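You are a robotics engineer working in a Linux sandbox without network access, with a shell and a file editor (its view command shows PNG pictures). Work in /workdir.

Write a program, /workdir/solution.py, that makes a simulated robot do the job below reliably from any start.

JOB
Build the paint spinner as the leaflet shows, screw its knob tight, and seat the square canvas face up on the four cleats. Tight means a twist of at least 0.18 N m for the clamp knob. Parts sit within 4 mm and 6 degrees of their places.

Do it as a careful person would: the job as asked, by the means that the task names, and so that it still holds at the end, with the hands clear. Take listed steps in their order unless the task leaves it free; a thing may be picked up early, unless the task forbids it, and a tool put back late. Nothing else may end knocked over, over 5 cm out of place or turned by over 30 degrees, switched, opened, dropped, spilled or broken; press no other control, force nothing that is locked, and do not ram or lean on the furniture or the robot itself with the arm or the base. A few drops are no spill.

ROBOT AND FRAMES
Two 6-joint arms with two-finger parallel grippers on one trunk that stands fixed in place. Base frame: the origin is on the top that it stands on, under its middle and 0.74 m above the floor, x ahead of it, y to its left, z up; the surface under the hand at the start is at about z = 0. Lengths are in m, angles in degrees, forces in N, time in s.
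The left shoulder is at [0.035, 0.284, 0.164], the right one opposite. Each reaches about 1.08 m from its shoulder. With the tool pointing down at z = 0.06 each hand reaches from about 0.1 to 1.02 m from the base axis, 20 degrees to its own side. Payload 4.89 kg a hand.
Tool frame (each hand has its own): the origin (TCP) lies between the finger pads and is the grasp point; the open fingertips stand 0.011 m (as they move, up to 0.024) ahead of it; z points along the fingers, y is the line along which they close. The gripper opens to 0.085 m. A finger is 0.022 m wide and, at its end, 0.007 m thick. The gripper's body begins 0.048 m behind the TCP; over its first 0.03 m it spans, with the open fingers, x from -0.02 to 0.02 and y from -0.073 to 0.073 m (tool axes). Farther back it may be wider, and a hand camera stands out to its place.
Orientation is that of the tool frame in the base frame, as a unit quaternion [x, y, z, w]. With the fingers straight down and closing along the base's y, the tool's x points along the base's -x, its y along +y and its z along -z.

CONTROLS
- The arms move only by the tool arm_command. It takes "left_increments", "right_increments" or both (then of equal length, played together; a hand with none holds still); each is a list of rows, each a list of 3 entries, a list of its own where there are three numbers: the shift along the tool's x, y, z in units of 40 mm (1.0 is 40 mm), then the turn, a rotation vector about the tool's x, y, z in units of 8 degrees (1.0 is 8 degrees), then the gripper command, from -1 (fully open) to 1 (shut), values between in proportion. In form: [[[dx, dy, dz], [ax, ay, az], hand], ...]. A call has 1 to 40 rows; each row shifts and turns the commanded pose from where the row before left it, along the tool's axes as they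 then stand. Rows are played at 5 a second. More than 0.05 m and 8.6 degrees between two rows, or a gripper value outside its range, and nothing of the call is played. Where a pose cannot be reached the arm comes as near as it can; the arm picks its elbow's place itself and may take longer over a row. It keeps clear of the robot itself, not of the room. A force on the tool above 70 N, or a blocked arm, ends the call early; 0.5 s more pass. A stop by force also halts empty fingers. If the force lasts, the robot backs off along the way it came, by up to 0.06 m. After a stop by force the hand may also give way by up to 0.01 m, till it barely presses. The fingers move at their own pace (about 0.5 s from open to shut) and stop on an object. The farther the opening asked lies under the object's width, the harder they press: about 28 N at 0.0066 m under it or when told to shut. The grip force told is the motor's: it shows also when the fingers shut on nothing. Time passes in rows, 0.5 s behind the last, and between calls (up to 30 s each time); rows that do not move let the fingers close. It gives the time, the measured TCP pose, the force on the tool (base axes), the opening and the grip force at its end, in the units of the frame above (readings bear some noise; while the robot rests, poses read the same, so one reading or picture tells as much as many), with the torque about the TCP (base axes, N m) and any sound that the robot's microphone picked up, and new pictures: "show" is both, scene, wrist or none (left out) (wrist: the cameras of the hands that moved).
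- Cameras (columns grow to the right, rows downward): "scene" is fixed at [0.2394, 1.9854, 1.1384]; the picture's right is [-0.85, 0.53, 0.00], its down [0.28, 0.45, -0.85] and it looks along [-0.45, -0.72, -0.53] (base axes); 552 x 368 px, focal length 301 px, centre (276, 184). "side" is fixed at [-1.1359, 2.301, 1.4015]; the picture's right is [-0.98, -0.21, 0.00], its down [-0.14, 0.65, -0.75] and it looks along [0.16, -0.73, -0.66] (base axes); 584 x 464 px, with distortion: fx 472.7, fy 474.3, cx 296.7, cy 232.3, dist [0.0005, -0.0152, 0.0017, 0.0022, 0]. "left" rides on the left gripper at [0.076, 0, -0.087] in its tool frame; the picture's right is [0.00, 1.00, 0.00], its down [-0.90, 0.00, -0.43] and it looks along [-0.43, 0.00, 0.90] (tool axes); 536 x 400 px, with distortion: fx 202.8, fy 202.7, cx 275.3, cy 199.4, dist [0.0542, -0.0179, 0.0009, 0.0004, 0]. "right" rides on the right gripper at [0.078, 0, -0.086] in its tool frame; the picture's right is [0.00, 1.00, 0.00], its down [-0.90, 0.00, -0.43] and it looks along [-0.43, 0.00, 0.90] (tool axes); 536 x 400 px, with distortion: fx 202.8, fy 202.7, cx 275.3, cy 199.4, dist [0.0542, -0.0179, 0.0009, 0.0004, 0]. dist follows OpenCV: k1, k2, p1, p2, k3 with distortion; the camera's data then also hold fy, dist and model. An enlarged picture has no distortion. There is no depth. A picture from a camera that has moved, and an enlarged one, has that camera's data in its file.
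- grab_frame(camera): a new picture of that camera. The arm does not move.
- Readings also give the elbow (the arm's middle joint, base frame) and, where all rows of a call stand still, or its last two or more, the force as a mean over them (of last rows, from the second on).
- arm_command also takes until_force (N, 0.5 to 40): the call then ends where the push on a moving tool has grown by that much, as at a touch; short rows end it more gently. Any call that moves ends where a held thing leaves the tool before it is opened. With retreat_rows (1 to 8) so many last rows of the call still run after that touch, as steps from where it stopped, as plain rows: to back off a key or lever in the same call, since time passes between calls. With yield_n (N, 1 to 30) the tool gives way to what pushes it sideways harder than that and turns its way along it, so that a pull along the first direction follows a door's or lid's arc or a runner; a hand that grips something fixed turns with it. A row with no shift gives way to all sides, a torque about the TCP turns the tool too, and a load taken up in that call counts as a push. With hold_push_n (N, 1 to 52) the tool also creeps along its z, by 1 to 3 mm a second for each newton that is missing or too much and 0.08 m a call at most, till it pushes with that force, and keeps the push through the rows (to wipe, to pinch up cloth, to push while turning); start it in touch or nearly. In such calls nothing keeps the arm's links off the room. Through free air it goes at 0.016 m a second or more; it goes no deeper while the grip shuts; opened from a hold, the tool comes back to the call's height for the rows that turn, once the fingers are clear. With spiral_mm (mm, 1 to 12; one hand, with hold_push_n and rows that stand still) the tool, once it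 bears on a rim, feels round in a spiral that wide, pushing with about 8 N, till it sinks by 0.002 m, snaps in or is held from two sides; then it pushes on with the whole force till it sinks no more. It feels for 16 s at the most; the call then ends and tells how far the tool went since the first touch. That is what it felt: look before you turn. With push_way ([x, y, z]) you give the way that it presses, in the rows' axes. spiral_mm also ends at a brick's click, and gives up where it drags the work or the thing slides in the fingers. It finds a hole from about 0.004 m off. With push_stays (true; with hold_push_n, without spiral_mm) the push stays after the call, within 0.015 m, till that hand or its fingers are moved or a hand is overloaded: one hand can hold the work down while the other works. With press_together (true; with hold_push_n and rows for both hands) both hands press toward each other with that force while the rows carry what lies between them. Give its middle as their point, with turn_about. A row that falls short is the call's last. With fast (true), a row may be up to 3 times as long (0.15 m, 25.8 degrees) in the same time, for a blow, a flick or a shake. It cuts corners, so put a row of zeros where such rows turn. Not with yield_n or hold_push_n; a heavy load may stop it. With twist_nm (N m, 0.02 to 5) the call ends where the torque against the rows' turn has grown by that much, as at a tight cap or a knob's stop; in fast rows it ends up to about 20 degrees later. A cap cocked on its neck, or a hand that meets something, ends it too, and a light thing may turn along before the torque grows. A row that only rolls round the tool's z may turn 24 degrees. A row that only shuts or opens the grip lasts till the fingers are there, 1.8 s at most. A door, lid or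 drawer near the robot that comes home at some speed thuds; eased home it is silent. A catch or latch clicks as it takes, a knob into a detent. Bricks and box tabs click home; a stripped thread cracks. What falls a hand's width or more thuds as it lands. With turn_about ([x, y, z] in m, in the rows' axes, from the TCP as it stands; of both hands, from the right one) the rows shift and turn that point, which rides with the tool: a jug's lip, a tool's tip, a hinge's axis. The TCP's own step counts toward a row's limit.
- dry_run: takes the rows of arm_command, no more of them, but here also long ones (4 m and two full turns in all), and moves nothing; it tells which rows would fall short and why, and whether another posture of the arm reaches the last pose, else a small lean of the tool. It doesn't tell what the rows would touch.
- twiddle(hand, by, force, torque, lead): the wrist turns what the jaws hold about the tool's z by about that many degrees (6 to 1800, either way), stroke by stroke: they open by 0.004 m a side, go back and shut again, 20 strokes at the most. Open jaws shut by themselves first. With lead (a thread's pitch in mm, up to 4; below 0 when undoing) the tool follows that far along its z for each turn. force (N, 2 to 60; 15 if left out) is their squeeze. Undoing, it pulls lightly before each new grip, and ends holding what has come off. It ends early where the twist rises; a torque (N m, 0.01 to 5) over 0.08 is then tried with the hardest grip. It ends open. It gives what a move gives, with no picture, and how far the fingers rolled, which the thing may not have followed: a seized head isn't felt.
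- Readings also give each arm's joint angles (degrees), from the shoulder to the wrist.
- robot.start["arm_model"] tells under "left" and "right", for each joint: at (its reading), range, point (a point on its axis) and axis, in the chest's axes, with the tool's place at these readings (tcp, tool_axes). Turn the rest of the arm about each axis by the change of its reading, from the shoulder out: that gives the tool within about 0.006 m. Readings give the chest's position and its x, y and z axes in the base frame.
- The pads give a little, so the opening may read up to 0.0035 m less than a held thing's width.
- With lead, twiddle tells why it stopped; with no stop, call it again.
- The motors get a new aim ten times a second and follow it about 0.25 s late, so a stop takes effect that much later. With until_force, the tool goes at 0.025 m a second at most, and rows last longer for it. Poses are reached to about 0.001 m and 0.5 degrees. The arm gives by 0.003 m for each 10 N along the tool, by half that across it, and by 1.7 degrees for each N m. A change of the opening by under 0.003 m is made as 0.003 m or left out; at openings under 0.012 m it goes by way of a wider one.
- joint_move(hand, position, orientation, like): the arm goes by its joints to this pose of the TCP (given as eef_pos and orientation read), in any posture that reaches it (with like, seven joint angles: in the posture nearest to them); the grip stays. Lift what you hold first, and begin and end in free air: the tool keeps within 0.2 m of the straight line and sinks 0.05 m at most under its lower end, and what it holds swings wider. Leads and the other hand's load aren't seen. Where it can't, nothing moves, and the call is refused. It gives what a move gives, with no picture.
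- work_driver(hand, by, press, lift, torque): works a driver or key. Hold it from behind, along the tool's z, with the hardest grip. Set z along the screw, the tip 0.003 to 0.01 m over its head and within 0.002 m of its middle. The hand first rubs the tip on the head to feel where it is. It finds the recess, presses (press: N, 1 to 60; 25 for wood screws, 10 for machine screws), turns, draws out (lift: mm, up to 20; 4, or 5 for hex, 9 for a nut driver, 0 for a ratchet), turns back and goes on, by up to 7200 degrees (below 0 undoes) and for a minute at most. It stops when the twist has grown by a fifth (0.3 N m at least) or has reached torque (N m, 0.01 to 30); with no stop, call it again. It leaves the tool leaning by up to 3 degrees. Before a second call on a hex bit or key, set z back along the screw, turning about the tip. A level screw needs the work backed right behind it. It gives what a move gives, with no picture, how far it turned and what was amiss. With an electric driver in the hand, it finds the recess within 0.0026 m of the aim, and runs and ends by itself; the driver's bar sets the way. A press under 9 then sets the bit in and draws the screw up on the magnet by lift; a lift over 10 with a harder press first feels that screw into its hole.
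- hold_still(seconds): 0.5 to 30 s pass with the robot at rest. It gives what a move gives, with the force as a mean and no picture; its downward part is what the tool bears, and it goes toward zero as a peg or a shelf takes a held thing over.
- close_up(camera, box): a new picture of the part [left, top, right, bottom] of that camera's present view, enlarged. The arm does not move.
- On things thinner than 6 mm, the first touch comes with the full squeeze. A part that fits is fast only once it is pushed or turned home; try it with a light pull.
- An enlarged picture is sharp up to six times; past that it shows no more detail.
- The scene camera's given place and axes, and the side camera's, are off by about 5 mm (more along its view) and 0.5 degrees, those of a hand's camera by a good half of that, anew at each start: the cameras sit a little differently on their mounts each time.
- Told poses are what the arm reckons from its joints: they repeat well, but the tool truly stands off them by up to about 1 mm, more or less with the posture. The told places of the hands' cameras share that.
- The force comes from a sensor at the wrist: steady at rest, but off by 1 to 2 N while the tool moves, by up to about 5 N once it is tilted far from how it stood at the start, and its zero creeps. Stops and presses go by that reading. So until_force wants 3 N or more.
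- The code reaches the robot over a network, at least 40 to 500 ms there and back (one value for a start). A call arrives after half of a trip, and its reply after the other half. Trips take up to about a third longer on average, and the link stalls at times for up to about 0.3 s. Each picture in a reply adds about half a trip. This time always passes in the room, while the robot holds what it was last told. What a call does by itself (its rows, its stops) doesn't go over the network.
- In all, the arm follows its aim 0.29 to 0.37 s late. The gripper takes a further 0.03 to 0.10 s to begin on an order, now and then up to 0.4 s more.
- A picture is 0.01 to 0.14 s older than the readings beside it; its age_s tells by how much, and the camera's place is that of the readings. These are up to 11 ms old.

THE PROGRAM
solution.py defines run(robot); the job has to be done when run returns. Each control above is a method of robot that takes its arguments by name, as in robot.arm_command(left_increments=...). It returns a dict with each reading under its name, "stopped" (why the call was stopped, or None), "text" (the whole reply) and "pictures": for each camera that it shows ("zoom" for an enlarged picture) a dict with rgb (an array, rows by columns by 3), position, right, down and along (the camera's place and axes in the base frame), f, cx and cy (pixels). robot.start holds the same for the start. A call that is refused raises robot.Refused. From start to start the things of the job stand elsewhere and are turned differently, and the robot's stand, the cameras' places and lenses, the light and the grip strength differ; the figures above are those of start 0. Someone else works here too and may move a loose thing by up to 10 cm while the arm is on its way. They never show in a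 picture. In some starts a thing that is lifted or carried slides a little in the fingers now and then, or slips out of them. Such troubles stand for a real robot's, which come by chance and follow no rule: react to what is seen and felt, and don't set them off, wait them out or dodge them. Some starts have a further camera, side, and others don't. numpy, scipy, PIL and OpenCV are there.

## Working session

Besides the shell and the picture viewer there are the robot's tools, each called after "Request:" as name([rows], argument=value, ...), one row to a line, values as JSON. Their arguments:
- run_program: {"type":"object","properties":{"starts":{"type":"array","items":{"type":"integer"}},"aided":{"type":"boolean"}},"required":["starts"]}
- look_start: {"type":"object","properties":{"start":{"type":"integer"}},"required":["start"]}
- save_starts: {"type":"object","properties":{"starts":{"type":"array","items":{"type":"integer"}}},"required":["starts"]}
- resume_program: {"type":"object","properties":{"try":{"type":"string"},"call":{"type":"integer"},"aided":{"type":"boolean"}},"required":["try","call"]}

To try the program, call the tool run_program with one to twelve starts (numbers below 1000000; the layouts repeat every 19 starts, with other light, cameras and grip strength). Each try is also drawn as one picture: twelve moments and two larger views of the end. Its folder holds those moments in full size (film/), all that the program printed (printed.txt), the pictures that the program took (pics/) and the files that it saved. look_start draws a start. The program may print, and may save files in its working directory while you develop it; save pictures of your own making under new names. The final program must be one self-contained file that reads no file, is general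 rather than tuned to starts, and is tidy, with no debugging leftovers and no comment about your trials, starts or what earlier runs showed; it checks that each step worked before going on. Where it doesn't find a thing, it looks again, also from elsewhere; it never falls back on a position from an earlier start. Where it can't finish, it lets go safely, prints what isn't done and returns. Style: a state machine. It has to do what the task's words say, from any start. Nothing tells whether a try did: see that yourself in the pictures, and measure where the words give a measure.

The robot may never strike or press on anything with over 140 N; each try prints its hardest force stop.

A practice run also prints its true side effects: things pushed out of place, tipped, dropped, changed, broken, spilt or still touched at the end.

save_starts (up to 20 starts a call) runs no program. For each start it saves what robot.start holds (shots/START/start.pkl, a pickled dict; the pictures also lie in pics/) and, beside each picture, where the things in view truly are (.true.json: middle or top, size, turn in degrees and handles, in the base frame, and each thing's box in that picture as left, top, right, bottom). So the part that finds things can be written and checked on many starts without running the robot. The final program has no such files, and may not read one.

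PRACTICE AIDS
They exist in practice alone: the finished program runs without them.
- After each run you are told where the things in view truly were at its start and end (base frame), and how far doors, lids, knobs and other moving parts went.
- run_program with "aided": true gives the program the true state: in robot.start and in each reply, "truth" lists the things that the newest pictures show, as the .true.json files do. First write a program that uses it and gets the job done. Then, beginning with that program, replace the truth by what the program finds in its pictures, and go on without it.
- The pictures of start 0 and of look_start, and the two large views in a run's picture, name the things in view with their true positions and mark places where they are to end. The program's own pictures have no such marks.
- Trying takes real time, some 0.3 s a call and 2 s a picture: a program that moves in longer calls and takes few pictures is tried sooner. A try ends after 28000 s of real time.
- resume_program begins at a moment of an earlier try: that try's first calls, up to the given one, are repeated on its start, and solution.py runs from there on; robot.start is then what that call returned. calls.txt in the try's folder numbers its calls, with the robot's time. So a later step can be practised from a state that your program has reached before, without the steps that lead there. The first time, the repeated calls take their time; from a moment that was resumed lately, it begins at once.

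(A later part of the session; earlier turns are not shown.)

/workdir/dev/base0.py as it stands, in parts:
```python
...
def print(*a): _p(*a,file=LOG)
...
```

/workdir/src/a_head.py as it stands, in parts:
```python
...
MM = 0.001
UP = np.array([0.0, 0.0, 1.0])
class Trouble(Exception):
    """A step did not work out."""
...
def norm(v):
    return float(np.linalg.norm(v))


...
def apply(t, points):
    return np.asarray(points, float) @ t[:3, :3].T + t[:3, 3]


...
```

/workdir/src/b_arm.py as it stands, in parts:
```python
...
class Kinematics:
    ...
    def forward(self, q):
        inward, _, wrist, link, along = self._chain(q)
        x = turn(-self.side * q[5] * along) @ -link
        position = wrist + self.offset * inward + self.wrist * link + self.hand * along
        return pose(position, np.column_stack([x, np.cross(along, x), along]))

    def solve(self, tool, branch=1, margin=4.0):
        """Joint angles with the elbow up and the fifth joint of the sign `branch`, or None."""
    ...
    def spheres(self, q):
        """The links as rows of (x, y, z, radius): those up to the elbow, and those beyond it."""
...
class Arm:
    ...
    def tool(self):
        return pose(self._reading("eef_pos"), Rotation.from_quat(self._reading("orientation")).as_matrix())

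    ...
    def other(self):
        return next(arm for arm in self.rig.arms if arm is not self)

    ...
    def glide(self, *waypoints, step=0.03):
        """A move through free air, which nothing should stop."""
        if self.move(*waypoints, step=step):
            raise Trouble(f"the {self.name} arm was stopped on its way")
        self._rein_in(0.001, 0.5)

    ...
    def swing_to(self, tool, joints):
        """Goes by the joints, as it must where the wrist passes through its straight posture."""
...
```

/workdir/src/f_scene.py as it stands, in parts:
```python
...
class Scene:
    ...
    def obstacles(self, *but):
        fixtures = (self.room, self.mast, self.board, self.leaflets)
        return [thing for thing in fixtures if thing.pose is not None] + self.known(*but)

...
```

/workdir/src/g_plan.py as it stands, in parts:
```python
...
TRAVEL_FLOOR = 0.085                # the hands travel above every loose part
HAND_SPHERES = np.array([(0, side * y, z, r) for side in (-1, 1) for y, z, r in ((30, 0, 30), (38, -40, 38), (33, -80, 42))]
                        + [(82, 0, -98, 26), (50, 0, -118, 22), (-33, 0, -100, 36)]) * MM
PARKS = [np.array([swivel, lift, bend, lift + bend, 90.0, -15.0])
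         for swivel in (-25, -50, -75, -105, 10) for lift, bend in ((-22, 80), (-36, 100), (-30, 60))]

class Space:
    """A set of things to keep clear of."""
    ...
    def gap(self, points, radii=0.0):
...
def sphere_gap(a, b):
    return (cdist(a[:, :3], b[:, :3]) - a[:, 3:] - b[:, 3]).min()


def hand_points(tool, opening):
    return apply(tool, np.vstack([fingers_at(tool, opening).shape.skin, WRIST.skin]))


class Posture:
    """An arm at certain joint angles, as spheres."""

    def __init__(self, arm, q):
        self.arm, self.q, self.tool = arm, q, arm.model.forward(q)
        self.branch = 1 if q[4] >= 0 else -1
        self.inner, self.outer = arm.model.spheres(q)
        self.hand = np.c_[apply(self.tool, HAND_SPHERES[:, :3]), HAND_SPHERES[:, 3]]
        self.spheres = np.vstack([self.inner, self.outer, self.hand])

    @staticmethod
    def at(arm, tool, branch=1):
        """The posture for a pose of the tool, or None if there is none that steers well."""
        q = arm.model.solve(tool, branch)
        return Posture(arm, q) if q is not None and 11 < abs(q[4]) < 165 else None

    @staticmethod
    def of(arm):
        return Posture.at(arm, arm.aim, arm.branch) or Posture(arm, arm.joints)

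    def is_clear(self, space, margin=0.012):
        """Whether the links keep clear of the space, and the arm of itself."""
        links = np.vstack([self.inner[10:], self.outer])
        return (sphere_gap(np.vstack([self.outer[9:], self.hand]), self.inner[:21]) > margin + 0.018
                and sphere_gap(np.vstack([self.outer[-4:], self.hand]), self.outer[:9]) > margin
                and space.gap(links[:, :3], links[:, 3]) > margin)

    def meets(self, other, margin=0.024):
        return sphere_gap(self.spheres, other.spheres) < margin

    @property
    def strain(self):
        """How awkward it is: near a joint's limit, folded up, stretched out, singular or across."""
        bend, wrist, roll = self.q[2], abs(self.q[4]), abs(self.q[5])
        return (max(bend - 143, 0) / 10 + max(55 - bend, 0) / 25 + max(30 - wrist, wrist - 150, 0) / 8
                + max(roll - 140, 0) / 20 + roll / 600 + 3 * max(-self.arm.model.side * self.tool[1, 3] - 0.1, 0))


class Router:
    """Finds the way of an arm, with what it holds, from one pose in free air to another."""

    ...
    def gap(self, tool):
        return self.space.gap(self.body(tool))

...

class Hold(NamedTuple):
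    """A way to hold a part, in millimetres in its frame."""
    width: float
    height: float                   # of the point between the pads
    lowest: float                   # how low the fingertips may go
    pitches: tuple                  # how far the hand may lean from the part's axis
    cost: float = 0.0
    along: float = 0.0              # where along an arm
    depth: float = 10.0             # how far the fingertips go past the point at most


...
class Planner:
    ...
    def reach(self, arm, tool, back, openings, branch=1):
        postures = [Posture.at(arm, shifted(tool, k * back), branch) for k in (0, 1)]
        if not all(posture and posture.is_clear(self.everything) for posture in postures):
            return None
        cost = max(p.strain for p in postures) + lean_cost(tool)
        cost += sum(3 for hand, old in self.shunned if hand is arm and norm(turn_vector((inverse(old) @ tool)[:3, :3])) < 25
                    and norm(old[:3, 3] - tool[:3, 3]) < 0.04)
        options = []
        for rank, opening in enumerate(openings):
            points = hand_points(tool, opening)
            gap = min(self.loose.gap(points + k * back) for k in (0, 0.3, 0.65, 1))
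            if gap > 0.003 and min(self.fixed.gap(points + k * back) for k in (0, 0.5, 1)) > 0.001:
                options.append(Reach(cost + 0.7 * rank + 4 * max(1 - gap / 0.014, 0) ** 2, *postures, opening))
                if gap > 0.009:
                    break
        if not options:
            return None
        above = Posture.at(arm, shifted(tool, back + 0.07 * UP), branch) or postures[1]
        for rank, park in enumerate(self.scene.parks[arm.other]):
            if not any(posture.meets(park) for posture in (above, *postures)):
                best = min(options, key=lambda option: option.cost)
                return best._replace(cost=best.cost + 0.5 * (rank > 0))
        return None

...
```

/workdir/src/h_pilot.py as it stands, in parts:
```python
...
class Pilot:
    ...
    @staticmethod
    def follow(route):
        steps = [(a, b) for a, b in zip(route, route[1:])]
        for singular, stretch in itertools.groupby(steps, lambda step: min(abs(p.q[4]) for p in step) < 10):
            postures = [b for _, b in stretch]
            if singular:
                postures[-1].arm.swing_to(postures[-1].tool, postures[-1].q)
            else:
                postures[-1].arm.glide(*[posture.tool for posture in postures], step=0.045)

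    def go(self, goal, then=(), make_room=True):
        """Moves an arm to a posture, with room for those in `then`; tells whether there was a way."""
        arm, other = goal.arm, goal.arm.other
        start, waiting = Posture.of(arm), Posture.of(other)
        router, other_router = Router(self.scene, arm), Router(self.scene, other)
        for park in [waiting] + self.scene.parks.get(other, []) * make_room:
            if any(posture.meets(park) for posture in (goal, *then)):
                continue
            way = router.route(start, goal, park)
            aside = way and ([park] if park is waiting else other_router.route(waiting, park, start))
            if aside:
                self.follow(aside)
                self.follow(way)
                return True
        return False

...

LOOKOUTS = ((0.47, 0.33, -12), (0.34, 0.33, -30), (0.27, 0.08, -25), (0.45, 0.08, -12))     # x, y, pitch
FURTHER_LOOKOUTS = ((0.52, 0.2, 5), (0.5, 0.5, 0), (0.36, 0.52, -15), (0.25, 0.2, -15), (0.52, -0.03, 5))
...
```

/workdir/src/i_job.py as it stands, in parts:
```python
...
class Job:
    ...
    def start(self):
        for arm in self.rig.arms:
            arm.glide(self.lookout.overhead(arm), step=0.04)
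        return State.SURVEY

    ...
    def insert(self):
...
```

```bash
cd /workdir && cat src/c_cam.py src/d_shapes.py src/e_fit.py
```

```text
# ----------------------------------------------------------------------------------------- cameras

ANY_HUE = (-60, 300)
COLOURS = {                         # ranges of hue, saturation and value
    "red": ((-20, 18), (0.47, 1), (0.1, 1)), "teal": ((135, 196), (0.2, 1), (0.08, 1)),
    "blue": ((198, 228), (0.16, 0.7), (0.1, 0.65)), "yellow": ((39, 62), (0.6, 1), (0.3, 1)),
    "wood": ((24, 43), (0.29, 0.6), (0.2, 1)), "brass": ((33, 65), (0.27, 1), (0.12, 1)),
    "white": (ANY_HUE, (0, 0.28), (0.4, 1)), "grey": (ANY_HUE, (0, 0.3), (0.2, 1)),
    "black": (ANY_HUE, (0, 0.36), (0, 0.58))}


def contrast(rgb, blur):
    """How brightness and colour change across and down a picture, in units of its own grain."""
    tones = cv2.GaussianBlur(np.log(np.float32(rgb) + 12), (0, 0), blur)
    tones = cv2.transform(tones, blur * np.array([[0.3, 0.4, 0.3], [1, -1, 0], [0.4, 0.4, -0.8]]))
    across, down = (cv2.Scharr(tones, -1, dx, 1 - dx) / 12.8 for dx in (1, 0))
    grain = float(1.5 * np.sqrt(np.percentile((across[::3, ::3] ** 2 + down[::3, ::3] ** 2).sum(2), 35)) + 0.02)
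    return across / grain, down / grain


def edge_directions(across, down):
    """Cosine and sine of twice each edge's direction; they fade where there is no edge."""
    doubled = np.dstack([(across ** 2 - down ** 2).sum(2), 2 * (across * down).sum(2)])
    return doubled / ((across ** 2 + down ** 2).sum(2, keepdims=True) + 12)


def told_pose(picture):
    axes = np.column_stack([picture["right"], picture["down"], picture["along"]])
    return pose(picture["position"], Rotation.from_matrix(axes).as_matrix())


class View:
    """An enlarged, undistorted picture of a hand camera, with the hand's state when it was taken."""

    def __init__(self, camera, picture, opening):
        self.camera = camera
        self.rgb = np.ascontiguousarray(picture["rgb"], np.uint8)
        self.focal, self.centre = picture["f"], np.array([picture["cx"], picture["cy"]]) - 0.5
        self.told = told_pose(picture)
        self.tool = self.told @ inverse(camera.mount)
        self.fingers = fingers_at(self.tool, opening - 1.5 * MM)
        self._slopes = {}

    @property
    def pose(self):
        return self.told @ self.camera.correction

    @property
    def eye(self):
        return self.pose[:3, 3]

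    def project(self, points):
        local = apply(inverse(self.pose), points)
        return self.centre + self.focal * local[..., :2] / np.maximum(local[..., 2:], 1e-4)

    def on_level(self, pixels, z):
        """Where the rays through these pixels meet the level plane at height z."""
        flat = (np.asarray(pixels, float) - self.centre) / self.focal
        rays = np.concatenate([flat, np.ones_like(flat[..., :1])], -1) @ self.pose[:3, :3].T
        return self.eye + rays * (z - self.eye[2]) / np.minimum(rays[..., 2:], -1e-3)

    def inside(self, pixels, border=2):
        size = np.array(self.rgb.shape[1::-1])
        return np.all((pixels > border) & (pixels < size - 1 - border), axis=-1)

    def pixel_size(self, point):
        return max(apply(inverse(self.pose), point)[2], 0.03) / self.focal

    def slopes(self, blur):
        level = int(np.clip(round(2 * np.log2(blur)), 0, 5))
        if level not in self._slopes:
            self._slopes[level] = contrast(self.rgb, 2 ** (level / 2))
        return self._slopes[level]

    def hsv(self):
        hsv = cv2.cvtColor(cv2.GaussianBlur(np.float32(self.rgb) / 255, (0, 0), 0.9), cv2.COLOR_RGB2HSV)
        hsv[..., 0] = (hsv[..., 0] + 60) % 360 - 60
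        return hsv

    def rings(self):
        return ring_hints(self)

    def mask(self, colour):
        low, high = np.float32(COLOURS[colour]).T
        return cv2.inRange(self.hsv, low, high) // 255


class Camera:
    """A hand camera; `correction` is how it truly sits on its mount."""

    def __init__(self, arm, picture):
        self.arm = arm
        self.mount = inverse(arm.tool) @ told_pose(picture)
        self.correction = np.eye(4)
        self.size = np.array(picture["rgb"].shape[1::-1])
        self.focal, self.centre = picture["f"], np.array([picture["cx"], picture["cy"]])
        self.radial = np.asarray(picture.get("dist", (0, 0)))[:2]

    def _enlarge(self, middle, share):
        half = self.size * np.clip(share, 1 / 6, 0.98) / 2
        middle = np.clip(middle, half, self.size - half)
        box = [int(round(v)) for v in (*(middle - half), *(middle + half))]
        reply = self.arm.rig.call("close_up", camera=self.arm.name, box=box)
        return View(self, reply["pictures"]["zoom"], self.arm.width)

    def look_at(self, points, margin=0.008):
        """A view that just takes in these points and a margin around them."""
        local = apply(inverse(self.arm.tool @ self.mount @ self.correction), np.atleast_2d(points))
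        depth = np.maximum(local[:, 2:], 0.03)
        flat = local[:, :2] / depth
        r2 = np.minimum((flat ** 2).sum(1, keepdims=True), 2.5)
        pixels = self.centre + self.focal * flat * (1 + self.radial[0] * r2 + self.radial[1] * r2 ** 2)
        pad = self.focal * margin / depth
        low, high = np.clip((pixels - pad).min(0), 0, self.size), np.clip((pixels + pad).max(0), 0, self.size)
        return self._enlarge((low + high) / 2, ((high - low) / self.size).max())

    def look_wide(self):
        """A view of the widest stretch that the fingers leave free."""
        return self._enlarge(np.array([self.centre[0], 0]), 0.58)



# ------------------------------------------------------------------------------------------ shapes

class Solid:
    """A convex body, given by its corners."""

    def __init__(self, corners):
        hull = ConvexHull(corners)
        self.corners, self.triangles = hull.points[hull.vertices], hull.points[hull.simplices]
        self.planes = hull.equations[np.unique(hull.equations.round(4), axis=0, return_index=True)[1]]
        self.middle = (self.corners.min(0) + self.corners.max(0)) / 2
        self.radius = np.linalg.norm(self.corners - self.middle, axis=1).max()

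    def distance(self, points):
        """A lower bound of each point's distance; it is negative inside."""
        return (points @ self.planes[:, :3].T + self.planes[:, 3]).max(1)

    def hides(self, points, eye, grown):
        """Which points the body, grown all round by so much, hides from the eye."""
        here = points @ self.planes[:, :3].T + self.planes[:, 3] - grown
        slope = self.planes[:, :3] @ eye + self.planes[:, 3] - grown - here
        crossing = -here / np.where(np.abs(slope) < 1e-12, 1e-12, slope)
        enters = np.where(slope <= -1e-12, crossing, 0).max(1, initial=0)
        return enters < np.where(slope > -1e-12, crossing, 1).min(1, initial=1)

    def edges(self):
        touches = np.abs(self.corners @ self.planes[:, :3].T + self.planes[:, 3]) < 1e-6
        return [(self.corners[a], self.corners[b]) for a, b in itertools.combinations(range(len(touches)), 2)
                if (touches[a] & touches[b]).sum() >= 2]

    def skin(self, spacing):
        """Points all over the surface."""
        points = [self.corners]
        for a, b, c in self.triangles:
            n = int(np.ceil(max(norm(b - a), norm(c - a), norm(c - b)) / spacing * 1.3))
            i, j = np.nonzero(np.add.outer(np.arange(n + 1), np.arange(n + 1)) <= n)
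            points.append(a + np.outer(i / n, b - a) + np.outer(j / n, c - a))
        points = np.vstack(points)
        return points[np.unique(np.round(points / (0.7 * spacing)), axis=0, return_index=True)[1]]


def block(xs, ys, zs):
    """A box between the given bounds, in millimetres like the solids below."""
    return Solid(np.array(list(itertools.product(xs, ys, zs))) * MM)


def prism(outline, ends, axis=2):
    return Solid(np.array([np.insert(np.array(corner, float), axis, end) for corner in outline for end in ends]) * MM)


def lathe(profile, at=(0, 0), sides=24):
    """A turned body; the profile lists (radius, height)."""
    rim = np.array([heading(a) for a in np.arange(sides) * 360 / sides])
    return Solid(np.vstack([rim * r + (*at, z) for r, z in profile]) * MM)


class Shape:
    """A rigid thing as convex solids, with the edges that show in pictures.

    `turned` are profiles about its z axis, `blocks` solids with sharp edges, `bulk` solids whose
    edges do not show; `rings` (x, radius, z) and `lines` are further edges, all in millimetres.
    """

    def __init__(self, name, colour=None, turned=(), blocks=(), bulk=(), rings=(), lines=(), symmetry=0):
        self.name, self.colour, self.symmetry = name, colour, symmetry
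        self.solids = [lathe(profile) for profile in turned] + list(blocks) + list(bulk)
        self.corners = np.vstack([solid.corners for solid in self.solids])
        self.middle = (self.corners.min(0) + self.corners.max(0)) / 2
        self.height = self.corners[:, 2].max()
        self.radius = np.linalg.norm(self.corners - self.middle, axis=1).max()
        spacing = np.clip(self.radius / 14, 1.5 * MM, 4 * MM)
        points, tangents, flanks = [np.empty((0, 3))], [np.empty((0, 3))], [np.empty((0, 3))]
        for x, r, z in np.array(list(rings) + [(0, *p) for profile in turned for p in profile]).reshape(-1, 3) * MM:
            count = max(16, int(2 * np.pi * r / spacing))
            rim = np.array([heading(a) for a in np.arange(count) * 360 / count])
            points.append(rim * r + (x, 0, z))
            tangents.append(np.cross(UP, rim))
        for a, b in [edge for solid in blocks for edge in solid.edges()] + list(np.array(lines) * MM):
            points.append(self._spread(a, b, spacing))
            tangents.append(np.tile(unit(b - a), (len(points[-1]), 1)))
        for profile in turned:
            for a, b in zip(np.array(profile[:-1]) * MM, np.array(profile[1:]) * MM):
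                along = self._spread(a, b, spacing)
                flanks.append(np.c_[along, np.full(len(along), (b[0] - a[0]) / (b[1] - a[1]))])
        self.points, self.tangents, self.flanks = np.vstack(points), np.vstack(tangents), np.vstack(flanks)

    @staticmethod
    def _spread(a, b, spacing):
        count = int(round(norm(b - a) / spacing))
        return a + np.outer((np.arange(count) + 0.5) / max(count, 1), b - a)

    def skin(self):
        return np.vstack([solid.skin(0.012 if self.radius > 0.06 else 0.008) for solid in self.solids])

    def outline(self, eye):
        """The points of its edges that show from this eye, and the edges' directions, in its frame."""
        r, z, slope = self.flanks.T
        cosine = (r + slope * (eye[2] - z)) / max(norm(eye[:2]), 1e-6)
        r, z, slope, cosine = (np.tile(v[np.abs(cosine) < 0.95], 2) for v in (r, z, slope, cosine))
        angle = np.arctan2(eye[1], eye[0]) + np.arccos(cosine) * np.repeat((-1, 1), len(r) // 2)
        rim = np.c_[np.cos(angle), np.sin(angle), 0 * angle]
        points = np.vstack([self.points, rim * r[:, None] + np.outer(z, UP)])
        tangents = np.vstack([self.tangents, unit(rim * slope[:, None] + UP)])
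        shows = ~self.hides(points, eye, -0.06 * MM)
        return points[shows], tangents[shows]

    def hides(self, points, eye, grown):
        hidden, rays = np.zeros(len(points), bool), unit(points - eye)
        for solid in self.solids:
            to = solid.middle - eye
            near = ~hidden & (to @ to - (rays @ to) ** 2 < (solid.radius + 2 * abs(grown)) ** 2)
            if near.any():
                hidden[near] = solid.hides(points[near], eye, grown)
        return hidden

    def distance(self, points):
        return np.min([solid.distance(points) for solid in self.solids], axis=0)


ARM_HOLES = (48, 69, 90, 111)       # mm from the middle of an arm; the cleats go into the second
HOLE_RINGS = ((5.6, 12), (4.25, 10.7), (4.25, 0))
THREAD_PITCH = 1.25                 # mm


def arm_shape(name, colour, notch_up):
    low, high = (0, 6) if notch_up else (6, 12)
    face = 12 if notch_up else 0
    sides = [((-122, 12 - face), (122, 12 - face)), ((-11.5, 6), (11.5, 6))]
    sides += [((s * x, z), (s * x2, z2)) for s in (-1, 1)
              for x, z, x2, z2 in ((11.5, face, 122, face), (122, 0, 122, 12), (11.5, 6, 11.5, face))]
    lines = [((x, y, z), (x2, y, z2)) for y in (-11, 11) for (x, z), (x2, z2) in sides]
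    lines += [((s * x, -11, z), (s * x, 11, z)) for s in (-1, 1) for x, z in ((122, 0), (122, 12), (11.5, face))]
    return Shape(name, colour, symmetry=180, lines=lines,
                 bulk=[block((-122, -11.5), (-11, 11), (0, 12)), block((11.5, 122), (-11, 11), (0, 12)),
                       block((-12, 12), (-11, 11), (low, high))],
                 rings=[(s * x, r, z) for s in (-1, 1) for x in ARM_HOLES for r, z in HOLE_RINGS]
                 + [(0, 4.4, high), (0, 5.7, low)])


def square(half, z):
    corners = [(-half, -half, z), (half, -half, z), (half, half, z), (-half, half, z)]
    return list(zip(corners, corners[1:] + corners[:1]))


FOOT = Shape("foot", "blue", turned=[[(67.5, 0), (67.5, 7), (30, 19)], [(17, 19), (17, 24)],
                                     [(6, 24), (6, 54.5), (4.5, 56)]])
SPINDLE_TIP = Shape("spindle", turned=[[(6, 54.5), (4.5, 56)]])
BEARING = Shape("bearing", "grey", turned=[[(15.9, 0), (15.9, 10)]],
                rings=[(0, 7.2, 0), (0, 15.9, 3.4), (0, 15.9, 6.6), (0, 7.2, 10)])
LUG = np.array([(x, y, z) for near, z in ((11.5, 32), (11.5, 39.7), (13.3, 42.5))
                for x, y in ((near, near), (near, 26.1), (26.1, near))]) * MM
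HUB = Shape("hub", "teal", symmetry=90, rings=[(0, 7.5, 0)],
            turned=[[(14.8, 0), (14.8, 25.5)], [(29, 25.5), (29, 32)], [(4, 32), (4, 58.5), (3.1, 59.5)]],
            blocks=[Solid(LUG * (a, b, 1)) for a in (-1, 1) for b in (-1, 1)])
LOWER_ARM = arm_shape("lower arm", "white", notch_up=True)
UPPER_ARM = arm_shape("upper arm", "yellow", notch_up=False)
HOLE = Shape("hole", bulk=[block((-6, 6), (-6, 6), (10, 10.6))], rings=[(0, r, z) for r, z in HOLE_RINGS[:2]])
WASHER = Shape("washer", "brass", turned=[[(15, 0), (15.5, 0.5), (15.5, 3.5), (15, 4)]],
               rings=[(0, 5.5, 0), (0, 5.5, 4)])
KNOB = Shape("knob", "black", turned=[[(9, 0), (9, 4.6)], [(17.6, 4.6), (17.3, 16)]], rings=[(0, 5.2, 0), (0, 4.3, 16)])
CLEAT = Shape("cleat", "red", turned=[[(2.5, 0), (3.9, 1.7), (3.9, 12)], [(9.2, 12), (9.2, 35.1)],
                                      [(13.4, 35.1), (13.2, 38.3)], [(4.9, 38.3), (4.9, 45.6), (2, 48.4)]])
CANVAS = Shape("canvas", "white", symmetry=90, blocks=[block((-75.3, 75.3), (-75.3, 75.3), (0, 17))],
               lines=square(55, 0)      # the short edges count several times, for the view along the face
               + 4 * [((x, y, 0), (x, y, 17)) for x in (-75.3, 75.3) for y in (-75.3, 75.3)])

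BOARD_SIZE = np.array([330, 820, 9]) * MM
WASHER_STAND = np.array([-110, -180, 17]) * MM
RACK = pose(np.array([93.5, -250, 85]) * MM, turn((0, 0, -90)) @ turn((90, 0, 0)))       # how the board's rack holds the canvas
BOARD = Shape("board", blocks=[block((-165, 165), (-410, 410), (0, 9))],
              bulk=[lathe([(12.5, 9), (12.5, 21)], (-30, y), 8) for y in (-170, -225, -280, -335)]
              + [lathe([(6, 9), (6, 34)], (-100, 290), 8), lathe([(11, 9), (11, 17), (3, 28)], (-110, -180), 8)]
              + [block((x, x + 8), (-300, -200), (9, 34)) for x in (67.5, 94.5)])
LEAFLETS = Shape("leaflets", bulk=[prism([(168, 0), (168, 8), (345, 270), (385, 270), (385, 0)], (-275, 760), axis=1)])
ROOM = Shape("room", bulk=[block((-450, 400), (-800, 900), (-500, 0)), block((375, 900), (-1500, 1500), (0, 1500)),
                           block((-1200, 900), (-1300, -745), (0, 1500))])
MAST = Shape("camera mast", bulk=[lathe([(48, 0), (48, 45), (35, 95)], sides=12), block((-75, 88), (-32, 32), (90, 135)),
                                  prism([(-22, 100), (28, 100), (-90, 950), (-150, 950)], (-24, 24), axis=1)])


@functools.cache
def finger_shape(opening):
    """The fingers and the palm in the tool frame, opened to so many whole millimetres."""
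    half, tip = opening / 2, fingertip_reach(opening * MM) / MM
    knuckle = np.interp(opening, (0, 45, 85), (62, 68, 69)), np.interp(opening, (0, 45, 85), (-69, -80, -93))
    pad = [(half, tip), (half + 7.5, tip), (half + 7.5, tip - 38), (half, tip - 38)]
    joint = [(half + y, tip - z) for y, z in ((2, 20), (9, 20), (31, 46), (31, 56), (2, 52))]
    link = [(half + 2, tip - 39), (half + 13, tip - 39), (half + 14, tip - 48), (19, -82), (6, -76)]
    lever = [(half + 19, tip - 50), (half + 31, tip - 50), knuckle, (30, -92), (30, -76)]
    fingers = [prism([(side * y, z) for y, z in outline], (-x, x), axis=0)
               for side in (-1, 1) for outline, x in ((pad, 11), (joint, 13.5), (link, 19.5), (lever, 14))]
    return Shape("fingers", bulk=fingers + [block((-35, 35), (-39, 39), (-105, -68))])


WRIST = Shape("wrist and camera", bulk=[
    lathe([(40, -160), (40, -95)], sides=12), block((-57, -36), (-18, 18), (-124, -75)),
    prism([(62, -92), (88, -78), (102, -104), (38, -134), (38, -116)], (-15, 15), axis=1)])


class Thing:
    """A shape at a pose; the pose is None while it is not known."""

    def __init__(self, shape, place=None):
        self.shape, self.name, self.pose = shape, shape.name, place

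    @property
    def middle(self):
        return apply(self.pose, self.shape.middle)

    @property
    def corners(self):
        return apply(self.pose, self.shape.corners)

    def hides(self, points, eye, grown=0.7 * MM):
        back = inverse(self.pose)
        return self.shape.hides(apply(back, points), apply(back, eye), grown)

    def distance(self, points):
        return self.shape.distance(apply(inverse(self.pose), points))


class Group:
    """Things that keep their places to each other, to be fitted as one shape."""

    def __init__(self, things):
        self.things, self.middle = things, things[0].middle

    def outline(self, eye):
        pieces = []
        for thing in self.things:
            points, tangents = thing.shape.outline(apply(inverse(thing.pose), eye))
            piece = np.c_[apply(thing.pose, points), tangents @ thing.pose[:3, :3].T]
            for other in self.things:
                if other is not thing:
                    piece = piece[~other.hides(piece[:, :3], eye, -0.06 * MM)]
            pieces.append(piece)
        return np.hsplit(np.vstack(pieces), 2)


def most_like(shape, place, model):
    """Of the poses in which a shape looks just as at `place`, the one turned most like `model`."""
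    relative = place[:3, :3].T @ model[:3, :3]
    spin = np.degrees(np.arctan2(relative[1, 0] - relative[0, 1], relative[0, 0] + relative[1, 1]))
    return place @ upright((0, 0, 0), spin - wrap(spin, shape.symmetry) if shape.symmetry else spin)


def fingers_at(tool, opening):
    return Thing(finger_shape(int(np.clip(round(opening / MM), 0, 85))), tool)


# ---------------------------------------------------------------------------- fitting shapes to views

def sample(image, pixels):
    grid = np.ascontiguousarray(pixels, np.float32)
    return cv2.remap(image, grid, None, cv2.INTER_LINEAR, borderMode=cv2.BORDER_CONSTANT)


def showing(view, shape, place, screens=()):
    """The edge points of a shape that show in a view, their pixels, and the edges' normals there."""
    points, tangents = shape.outline(apply(inverse(place), view.eye))
    points, tangents = apply(place, points), tangents @ place[:3, :3].T
    pixels = view.project(points)
    keep = view.inside(pixels)
    for screen in (view.fingers, *screens):
        keep[keep] = ~screen.hides(points[keep], view.eye)
    along = unit(view.project(points[keep] + 1e-4 * tangents[keep]) - pixels[keep])
    return points[keep], pixels[keep], along[:, ::-1] * (1, -1)


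def nearest_edges(view, pixels, normals, reach):
    """How far along each normal the likeliest edge lies, in pixels, and how sure it is (0 to 1)."""
    blur = max(1.0, reach / 5)
    offsets = np.linspace(-reach - 1, reach + 1, 2 * int(reach / blur * 1.3 + 2) + 1)
    across, down = (sample(slope, pixels[:, None] + offsets[:, None] * normals[:, None]) for slope in view.slopes(blur))
    nx, ny = normals[:, :1, None], normals[:, 1:, None]
    step, skew = np.linalg.norm(across * nx + down * ny, axis=2), np.linalg.norm(down * nx - across * ny, axis=2)
    before, here, after = step[:, :-2], step[:, 1:-1], step[:, 2:]
    strength = np.maximum(here - 1.5 * skew[:, 1:-1] - 0.6, 0) * (here > before) * (here >= after)
    sureness = strength / (strength + 1.5)
    best = np.arange(len(pixels)), np.argmax(sureness * np.exp(-(offsets[1:-1] / reach) ** 2), axis=1)
    between = (after - before)[best] / np.maximum(2 * (2 * here - before - after)[best], 1e-6)
    return offsets[1:-1][best[1]] + np.clip(between, -0.5, 0.5) * (offsets[1] - offsets[0]), sureness[best]


def edge_planes(view, shape, place, screens, reach):
    """Edge points, the planes through the eye in which they are seen to lie, and the sureness."""
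    points, pixels, normals = showing(view, shape, place, screens)
    if len(points) < 4:
        return np.empty((0, 3)), np.empty((0, 4)), np.empty(0)
    offsets, sureness = nearest_edges(view, pixels, normals, max(2.5, reach / view.pixel_size(points.mean(0))))
    level = ((pixels - view.centre) * normals).sum(1) + offsets
    planes = unit(np.c_[normals, -level / view.focal]) @ view.pose[:3, :3].T
    return points, np.c_[planes, -planes @ view.eye], sureness


class Fit:
    """Where a shape fits the edges in some views, and the `share` of its edges that lie on theirs.

    `leeway` tells how far it may plausibly be from the guess: three shifts and three turns, along
    and about the columns of `axes`.
    """

    def __init__(self, views, shape, guess, leeway, screens=(), reach=1.5 * MM, axes=np.eye(3)):
        self.pose = guess
        pivot = apply(guess, shape.middle)
        scale = np.kron(np.eye(2), axes) * np.r_[leeway[:3], np.radians(leeway[3:])]
        finest = max(0.45 * MM, 2 * min(view.pixel_size(pivot) for view in views))
        change = np.zeros(6)
        for span in (*np.geomspace(max(reach, finest), finest, 4 + int(reach / (1.5 * MM))), finest):
            found = [edge_planes(view, shape, self.pose, screens, span) for view in views]
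            points, planes, sureness = (np.concatenate(column) for column in zip(*found))
            points = apply(inverse(self.pose), points)
            for _ in range(4):
                placed = apply(self.pose, points)
                misses = (placed * planes[:, :3]).sum(1) + planes[:, 3]
                weights = sureness / (1 + (3 * misses / span) ** 2) * 400 / finest ** 2 / max(len(points), 100)
                slopes = np.c_[planes[:, :3], np.cross(placed - apply(self.pose, shape.middle), planes[:, :3])] @ scale
                change -= np.linalg.solve(slopes.T * weights @ slopes + np.eye(6), slopes.T @ (weights * misses) + change)
                shift, spin = np.split(scale @ change, 2)
                self.pose = pose(pivot + shift, turn(np.degrees(spin))) @ shifted(guess, -pivot)
        self.count = len(points)
        self.share = float(np.sum(np.minimum(3 * sureness, 1) * np.exp(-(misses / finest) ** 2)) / max(len(points), 30))


def search(view, shape, guesses, reach, screens=(), keep=1, level=True):
    """Shifts each guess by up to `reach` to where its edges run like the picture's; gives the best."""
    middle = apply(guesses[0], shape.middle)
    cell = max(1.0, max(0.6 * MM, reach / 25) / view.pixel_size(middle))
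    steps = int(np.ceil(reach / view.pixel_size(middle) / cell))
    runs = cv2.resize(edge_directions(*view.slopes(0.6 * cell)), None, None, 1 / cell, 1 / cell, cv2.INTER_AREA)
    runs = np.pad(runs.transpose(2, 0, 1), ((0, 0), (steps, steps + 2), (steps, steps + 2)))
    windows = np.lib.stride_tricks.sliding_window_view(runs, (2 * steps + 1,) * 2, axis=(1, 2))
    results = []
    for guess in guesses:
        _, pixels, normals = showing(view, shape, guess, screens)
        column, row = ((pixels + 0.5) / cell).astype(int).T
        nx, ny = np.float32(normals.T)
        score = np.tensordot(np.array([nx ** 2 - ny ** 2, 2 * nx * ny]), windows[:, row, column]) / max(len(nx), 30)
        offset = (np.array(np.unravel_index(score.argmax(), score.shape))[::-1] - steps) * cell
        middle = apply(guess, shape.middle)
        if level:
            shift = view.on_level(view.project(middle) + offset, middle[2]) - middle
        else:
            shift = view.pose[:3, :2] @ offset * view.pixel_size(middle)
        results.append((score.max(), shifted(guess, shift)))
    return [place for _, place in sorted(results, key=lambda result: -result[0])[:keep]]


def silhouette(view, thing):
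    mask = np.zeros(view.rgb.shape[:2], np.uint8)
    for solid in thing.shape.solids:
        pixels = np.clip(view.project(apply(thing.pose, solid.corners)), -5000, 5000)
        cv2.fillConvexPoly(mask, cv2.convexHull(np.int32(pixels.round())), 1)
    return mask


def merit(view, shape, fit, screens=()):
    """How well a fit is borne out (0 to 1): by its edges, its colour, and how much of it shows."""
    area = silhouette(view, Thing(shape, fit.pose))
    for screen in (view.fingers, *screens):
        area[silhouette(view, screen) > 0] = 0
    coloured = (area & view.mask(shape.colour)).sum() / max(area.sum(), 1)
    shown = fit.count / max(len(shape.outline(apply(inverse(fit.pose), view.eye))[0]), 1)
    return fit.share * min(1.0, coloured / 0.55) * min(1.0, shown / 0.6)
```

View /workdir/start0/pics/000_side.png

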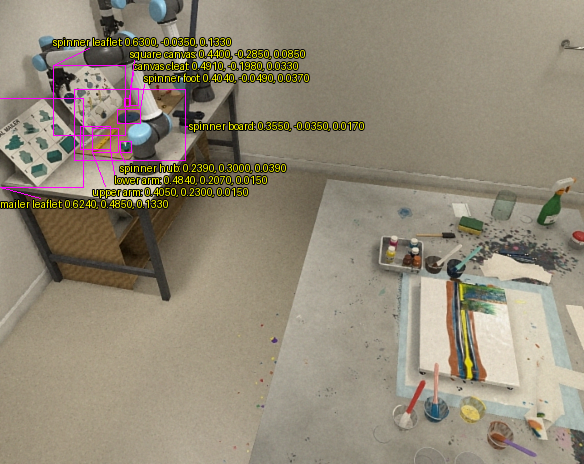

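```bash
cd /workdir && ls runs/027_start0 runs/027_start0/film; ls runs | tail -20; python3 - <<'E'
import pickle,numpy as np
np.set_printoptions(suppress=True,linewidth=220)
F=pickle.load(open('dev/found.pkl','rb'))
def split(F): return (F[0],F[1:]) if abs(F[0][2,3])<1e-4 and abs(F[1][2,3]-0.009)<2e-3 else (F[-1],F[:-1])
for n in range(19):
    B,P=split(F[n]); print(n,'B',(B[:2,3]*1e3).round().astype(int),' '.join('%d,%d'%tuple(p[:2,3]*1e3) for p in P))
E
```

```text
runs/027_start0:
calls.txt
events.pkl
film
film.png
log.txt
pics
printed.txt
solution.py
start.pkl
views.pkl

runs/027_start0/film:
00_0s.png
01_25s.png
02_64s.png
03_95s.png
04_138s.png
05_173s.png
06_245s.png
07_306s.png
08_483s.png
09_607s.png
10_837s.png
11_935s.png
017_start6
018_start4
018_start6
019_start6
020_start6
021_start4
022_start4
023_start4
024_start4
025_start4
026_start4
027_start0
027_start1
027_start2
027_start3
027_start5
027_start7
027_start8
027_start9
028_start9
0 B [355 -36] 403,-48 300,144 239,299 484,207 405,229 245,-214 76,-92 387,-306 380,-428 491,-198 313,-396 448,-284
1 B [355 -35] 379,-48 307,-150 207,-1 344,205 429,235 245,-215 97,-30 318,-418 401,-190 403,-261 457,-386 448,-284
2 B [356  66] 369,57 301,206 200,135 321,392 417,415 245,-114 181,-236 326,-104 425,-306 400,-228 500,-166 450,-183
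3 B [305  16] 358,81 195,-91 171,279 274,313 418,317 195,-164 -7,-188 306,-369 329,-258 433,-220 410,-116 398,-233
4 B [355  66] 320,64 238,192 203,369 345,432 445,375 245,-114 205,41 460,166 494,-182 376,-306 402,-253 449,-183
5 B [305  15] 271,-30 247,96 71,101 294,280 354,281 195,-165 84,-64 403,7 292,-393 465,-274 296,-284 399,-235
6 B [345  66] 424,56 253,180 193,357 334,330 410,391 234,-114 269,-328 336,-236 388,-193 384,-146 408,-316 438,-183
7 B [306  14] 272,15 118,294 157,203 295,279 382,263 197,-165 -9,-122 399,38 320,-242 294,-376 464,-290 400,-235
8 B [355  66] 328,129 68,245 192,394 320,393 404,416 244,-114 124,95 374,-269 360,-324 475,163 415,-317 448,-183
9 B [305  65] 402,74 173,421 203,95 295,330 393,343 196,-115 106,86 285,-33 324,-292 325,-219 311,-339 398,-185
10 B [356  14] 417,-14 193,36 192,342 337,339 438,331 245,-166 252,-291 383,-171 497,-259 354,-313 334,-417 448,-235
11 B [300 -72] 301,-69 131,-199 209,263 295,302 366,173 191,-251 192,-444 270,-194 446,-366 313,-317 295,-470 395,-320
12 B [343 -13] 381,72 225,-28 242,364 331,301 435,328 235,-194 264,-370 349,-119 321,-372 388,-265 373,-320 439,-261
13 B [356  67] 370,96 248,383 111,153 346,330 406,330 245,-113 92,-149 334,-31 379,-223 486,-273 412,-306 449,-182
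14 B [354 -35] 330,-57 294,91 208,269 339,266 483,248 244,-214 179,-315 368,-335 337,-420 475,74 476,-294 448,-284
15 B [305  66] 302,42 160,64 227,419 294,330 336,319 195,-113 52,-81 344,-290 329,-207 274,-352 436,26 399,-185
16 B [355  16] 324,-8 33,174 213,374 356,282 439,300 244,-164 83,-90 335,-370 401,-203 480,-294 387,-306 448,-234
17 B [355 -35] 438,-59 261,77 174,246 345,230 449,257 245,-214 298,-30 378,74 491,-356 497,-266 368,-452 448,-284
18 B [355 -34] 320,-89 133,46 259,135 318,296 448,286 245,-213 98,-103 482,-87 385,-420 432,-392 484,-347 448,-284
```

```bash
cd /workdir && cp -r src /tmp/src_before_router && cat tools/ed.py && PYTHONPATH=tools python3 - <<'E'
from ed import *
f='src/g_plan.py'
s=open(f).read()
a=s.index('class Posture:'); b=s.index('class Hold(NamedTuple)')
s=s[:a]+'''class Posture:
    """An arm at certain joint angles, as spheres."""

    def __init__(self, arm, q):
        self.arm, self.q, self.tool = arm, q, arm.model.forward(q)
        self.branch = 1 if q[4] >= 0 else -1
        self.inner, self.outer = arm.model.spheres(q)
        self.hand = np.c_[apply(self.tool, HAND_SPHERES[:, :3]), HAND_SPHERES[:, 3]]
        self.spheres = np.vstack([self.inner, self.outer, self.hand])

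    @staticmethod
    def at(arm, tool, branch=1):
        """The posture for a pose of the tool, or None if there is none that steers well."""
        q = arm.model.solve(tool, branch)
        return Posture(arm, q) if q is not None and 11 < abs(q[4]) < 165 else None

    @staticmethod
    def of(arm):
        return Posture.at(arm, arm.aim, arm.branch) or Posture(arm, arm.joints)

    def shifted(self, by):
        return Posture.at(self.arm, shifted(self.tool, by), self.branch)

    def room(self, space):
        """How far the links keep clear of the space, and the arm of itself."""
        links = np.vstack([self.inner[10:], self.outer])
        return min(sphere_gap(np.vstack([self.outer[9:], self.hand]), self.inner[:21]) - 0.018,
                   sphere_gap(np.vstack([self.outer[-4:], self.hand]), self.outer[:9]),
                   space.gap(links[:, :3], links[:, 3]))

    def is_clear(self, space):
        return self.room(space) > 0.012

    def meets(self, other, margin=0.024):
        return sphere_gap(self.spheres, other.spheres) < margin

    def steps_to(self, other):
        return max(np.abs(other.q - self.q).max() / 6, norm(other.tool[:3, 3] - self.tool[:3, 3]) / 0.028)

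    @property
    def strain(self):
        """How awkward it is: near a joint's limit, folded up, stretched out, singular or across."""
        bend, wrist, roll = self.q[2], abs(self.q[4]), abs(self.q[5])
        return (max(bend - 143, 0) / 10 + max(55 - bend, 0) / 25 + max(30 - wrist, wrist - 150, 0) / 8
                + max(roll - 140, 0) / 20 + roll / 600 + 3 * max(-self.arm.model.side * self.tool[1, 3] - 0.1, 0))


class Router:
    """Finds the way of an arm, with what it holds, from one pose in free air to another."""

    chance = np.random.default_rng(0)

    def __init__(self, scene, arm):
        self.arm = arm
        self.space = Space(scene.obstacles(arm.load))
        self.load = apply(arm.grip, arm.load.shape.skin) if arm.load else np.zeros((1, 3))

    def body(self, tool):
        return np.vstack([hand_points(tool, self.arm.width), apply(tool, self.load)])

    def slacks(self, posture, other):
        """By how much each gap is wider than a travelling arm needs; the first two are to the robot."""
        yield sphere_gap(posture.spheres, other.spheres) - 0.021
        load = np.insert(apply(posture.tool, self.load[::7]), 3, 0.02, axis=1)
        yield sphere_gap(load, np.vstack([other.spheres, posture.inner, posture.outer[:16]]))
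        yield posture.room(self.space) - 0.01
        body = self.body(posture.tool)
        yield body[:, 2].min() - TRAVEL_FLOOR
        yield self.space.gap(body) - 0.018

    def has_room(self, posture, other):
        return min(itertools.islice(self.slacks(posture, other), 2)) > 0.002

    def stops(self, start, goal):
        """Postures by way of which the arm might go: over both ends, and scattered between them."""
        for end, height in itertools.product((start, goal), (0.03, 0.06, 0.1, 0.15, 0.22)):
            yield end.shifted(height * UP)
            yield end.shifted(0.5 * height * UP + self.chance.normal(0, 0.05, 3))
            yield end.shifted(0.2 * height * UP + self.chance.normal(0, 0.03, 3))
        for spread in np.linspace(5, 40, 60):
            q = self.chance.normal(start.q + (goal.q - start.q) * self.chance.uniform(0, 1, 6), spread)
            q[3] = q[1] + q[2] + self.chance.normal(0, spread)
            yield Posture.at(self.arm, shifted(self.arm.model.forward(q), 0.06 * UP), np.sign(q[4]))

    def route(self, start, goal, other):
        """Postures that lead from start to goal past the other arm's posture, or None."""
        ends = [(end, np.fromiter(self.slacks(end, other), float) - MM) for end in (start, goal)]

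        def allows(posture):
            """Close to an end the gaps may be as narrow as they are there."""
            least = np.min([slacks + 0.5 * max(np.abs(posture.hand - end.hand)[:, :2].max() - 0.015, 0)
                            for end, slacks in ends], axis=0).clip(max=0)
            return (self.arm.model.solve(posture.tool, posture.branch) is not None
                    and all(slack > bound for slack, bound in zip(self.slacks(posture, other), least)))

        def leg(a, b):
            angles = np.linspace(a.q, b.q, int(a.steps_to(b)) + 2)
            if all(allows(Posture(self.arm, angles[k])) for k in sorted(range(1, len(angles) - 1), key=lambda k: k % 3)):
                return [Posture(self.arm, q) for q in angles]
            return None

        direct = leg(start, goal)
        if direct:
            return direct
        ahead = [goal] + [stop for stop in self.stops(start, goal) if stop and allows(stop)]
        ways, way, length = [], [start], 0.0
        while goal in ahead:
            ways += [(length + way[-1].steps_to(stop) + 2, stop, way) for stop in ahead]
            ways.sort(key=lambda option: -option[0] - option[1].steps_to(goal))
            onward = None
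            while not onward:
                if not ways:
                    return None
                length, stop, way = ways.pop()
                onward = stop in ahead and leg(way[-1], stop)
            way = way + onward
            ahead.remove(stop)
        return way


'''+s[b:]
s=s.replace('''PARKS = [np.array([swivel, lift, bend, lift + bend, 90.0, -15.0])
         for swivel in (-25, -50, -75, -105, 10) for lift, bend in ((-22, 80), (-36, 100), (-30, 60))]''','''PARKS = [np.array([swivel, lift, bend, lift + bend, 90.0, -15.0])
         for swivel in (-25, -50, -75, -105, 10, 45, 80) for lift, bend in ((-22, 80), (-36, 100), (-18, 50))]''')
s=s.replace("above = Posture.at(arm, shifted(tool, back + 0.07 * UP), branch) or postures[1]","above = postures[1].shifted(0.07 * UP) or postures[1]")
open(f,'w').write(s)

f='src/h_pilot.py'
s=open(f).read()
a=s.index('    def go(self, goal, then=()'); b=s.index('LOOKOUTS = ')
s=s[:a]+'''    def routes(self, start, waiting, goal, then=(), make_room=True):
        """The route on which the other arm makes room and the route to the goal, or None."""
        router, other_router = Router(self.scene, goal.arm), Router(self.scene, goal.arm.other)
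        parks = (park for park in [waiting] + self.scene.parks.get(goal.arm.other, []) * make_room
                 if all(router.has_room(posture, park) for posture in (goal, *then))
                 and (park is waiting or other_router.has_room(park, start)))
        for park in itertools.islice(parks, 5):
            way = router.route(start, goal, park)
            aside = way and ([park] if park is waiting else other_router.route(waiting, park, start))
            if aside:
                return [aside, way]
        return None

    def go(self, goal, then=(), make_room=True):
        """Moves an arm to a posture, with room for those in `then`; tells whether there was a way."""
        return self.follow(self.routes(Posture.of(goal.arm), Posture.of(goal.arm.other), goal, then, make_room))

    def go_both(self, *goals):
        """Moves both arms to their postures, in whichever order there is a way."""
        for first, second in itertools.permutations(goals):
            routes = self.routes(Posture.of(first.arm), Posture.of(second.arm), first)
            more = routes and self.routes(routes[0][-1], first, second, make_room=False)
            if more:
                return self.follow(routes + more)
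        return False

    def park(self, arm):
        return any(self.go(park, make_room=False) for park in self.scene.parks.get(arm, []))

    def travel(self, goal, *then):
        if not (self.go(goal, then) or self.park(goal.arm) and self.go(goal, then)):
            raise Trouble(f"there is no free way for the {goal.arm.name} arm")

    def viewpoint(self, arm, tool):
        """The posture for a place to look from, if there is room for it."""
        posture, router = Posture.at(arm, tool), Router(self.scene, arm)
        return posture if posture and posture.is_clear(router.space) and router.space.gap(router.body(tool)) > 0.015 else None

    def visit(self, arm, tool, make_room=True):
        posture = self.viewpoint(arm, tool)
        return bool(posture) and self.go(posture, make_room=make_room)


'''+s[b:]
a=s.index('    def follow(route):'); b=s.index('    def routes(self')
s=s[:a]+'''    def follow(routes):
        """Moves along the routes in turn; tells whether there were any."""
        for route in routes or ():
            for singular, steps in itertools.groupby(zip(route, route[1:]), lambda step: min(abs(p.q[4]) for p in step) < 10):
                postures = [posture for _, posture in steps]
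                if singular:
                    postures[-1].arm.swing_to(postures[-1].tool, postures[-1].q)
                else:
                    postures[-1].arm.glide(*[posture.tool for posture in postures], step=0.045)
        return bool(routes)

'''+s[b:]
open(f,'w').write(s)
E
export OMP_NUM_THREADS=1 OPENBLAS_NUM_THREADS=1; time python3 dev/sim.py 0-18
```

```text
def sub(f,a,b,n=1):
    f='/workdir/'+f; s=open(f).read(); assert s.count(a)>=1,(f,a); assert n==0 or s.count(a)==1,('many',f,a); open(f,'w').write(s.replace(a,b))
def between(f,a,z,b):
    """replace from a up to (not including) z"""
    f='/workdir/'+f; s=open(f).read(); assert s.count(a)==1,(f,a,s.count(a)); i=s.index(a); j=s.index(z,i+1) if z else len(s); open(f,'w').write(s[:i]+b+s[j:])
0 ok t551 cpu12  grasp/cleat/hand:0
1 FAIL t249 cpu10 ['knob TIGHTEN: the other hand finds no way to the cross x4'] 
2 FAIL t241 cpu4 ['knob TIGHTEN: there is no room for both hands at the spinner x4'] grasp/knob/hand:-1
3 FAIL t519 cpu13 ['canvas INSERT: the right hand finds no place from which to watch x4'] 
5 ok t605 cpu15 ['detour cleat'] set_aside/cleat/hand:-2 grasp/cleat/hand:0
8 FAIL t528 cpu11 ['canvas INSERT: the right hand finds no place from which to watch x4'] 
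9 FAIL t152 cpu7 ['bearing PLAN: there is no way to take hold of the bearing x4'] 
10 FAIL t245 cpu5 ['knob TIGHTEN: there is no room for both hands at the spinner x4'] 
11 FAIL t276 cpu6 ['knob TIGHTEN: there is no room for both hands at the spinner x4'] 
14 ok t565 cpu13  grasp/knob/hand:0 carry//joint_move:0 finish//joint_move:0
15 FAIL t240 cpu5 ['knob TIGHTEN: there is no room for both hands at the spinner x4'] 
16 FAIL t215 cpu5 ['lower arm PLAN: there is no way to take hold of the lower arm x4'] 
18 FAIL t257 cpu4 ['knob TIGHTEN: there is no room for both hands at the spinner x4'] 
clean 6 of 19 time,cpu [557.1667  13.1667]
real	1m46.542s
user	3m18.323s
sys	0m0.276s
```

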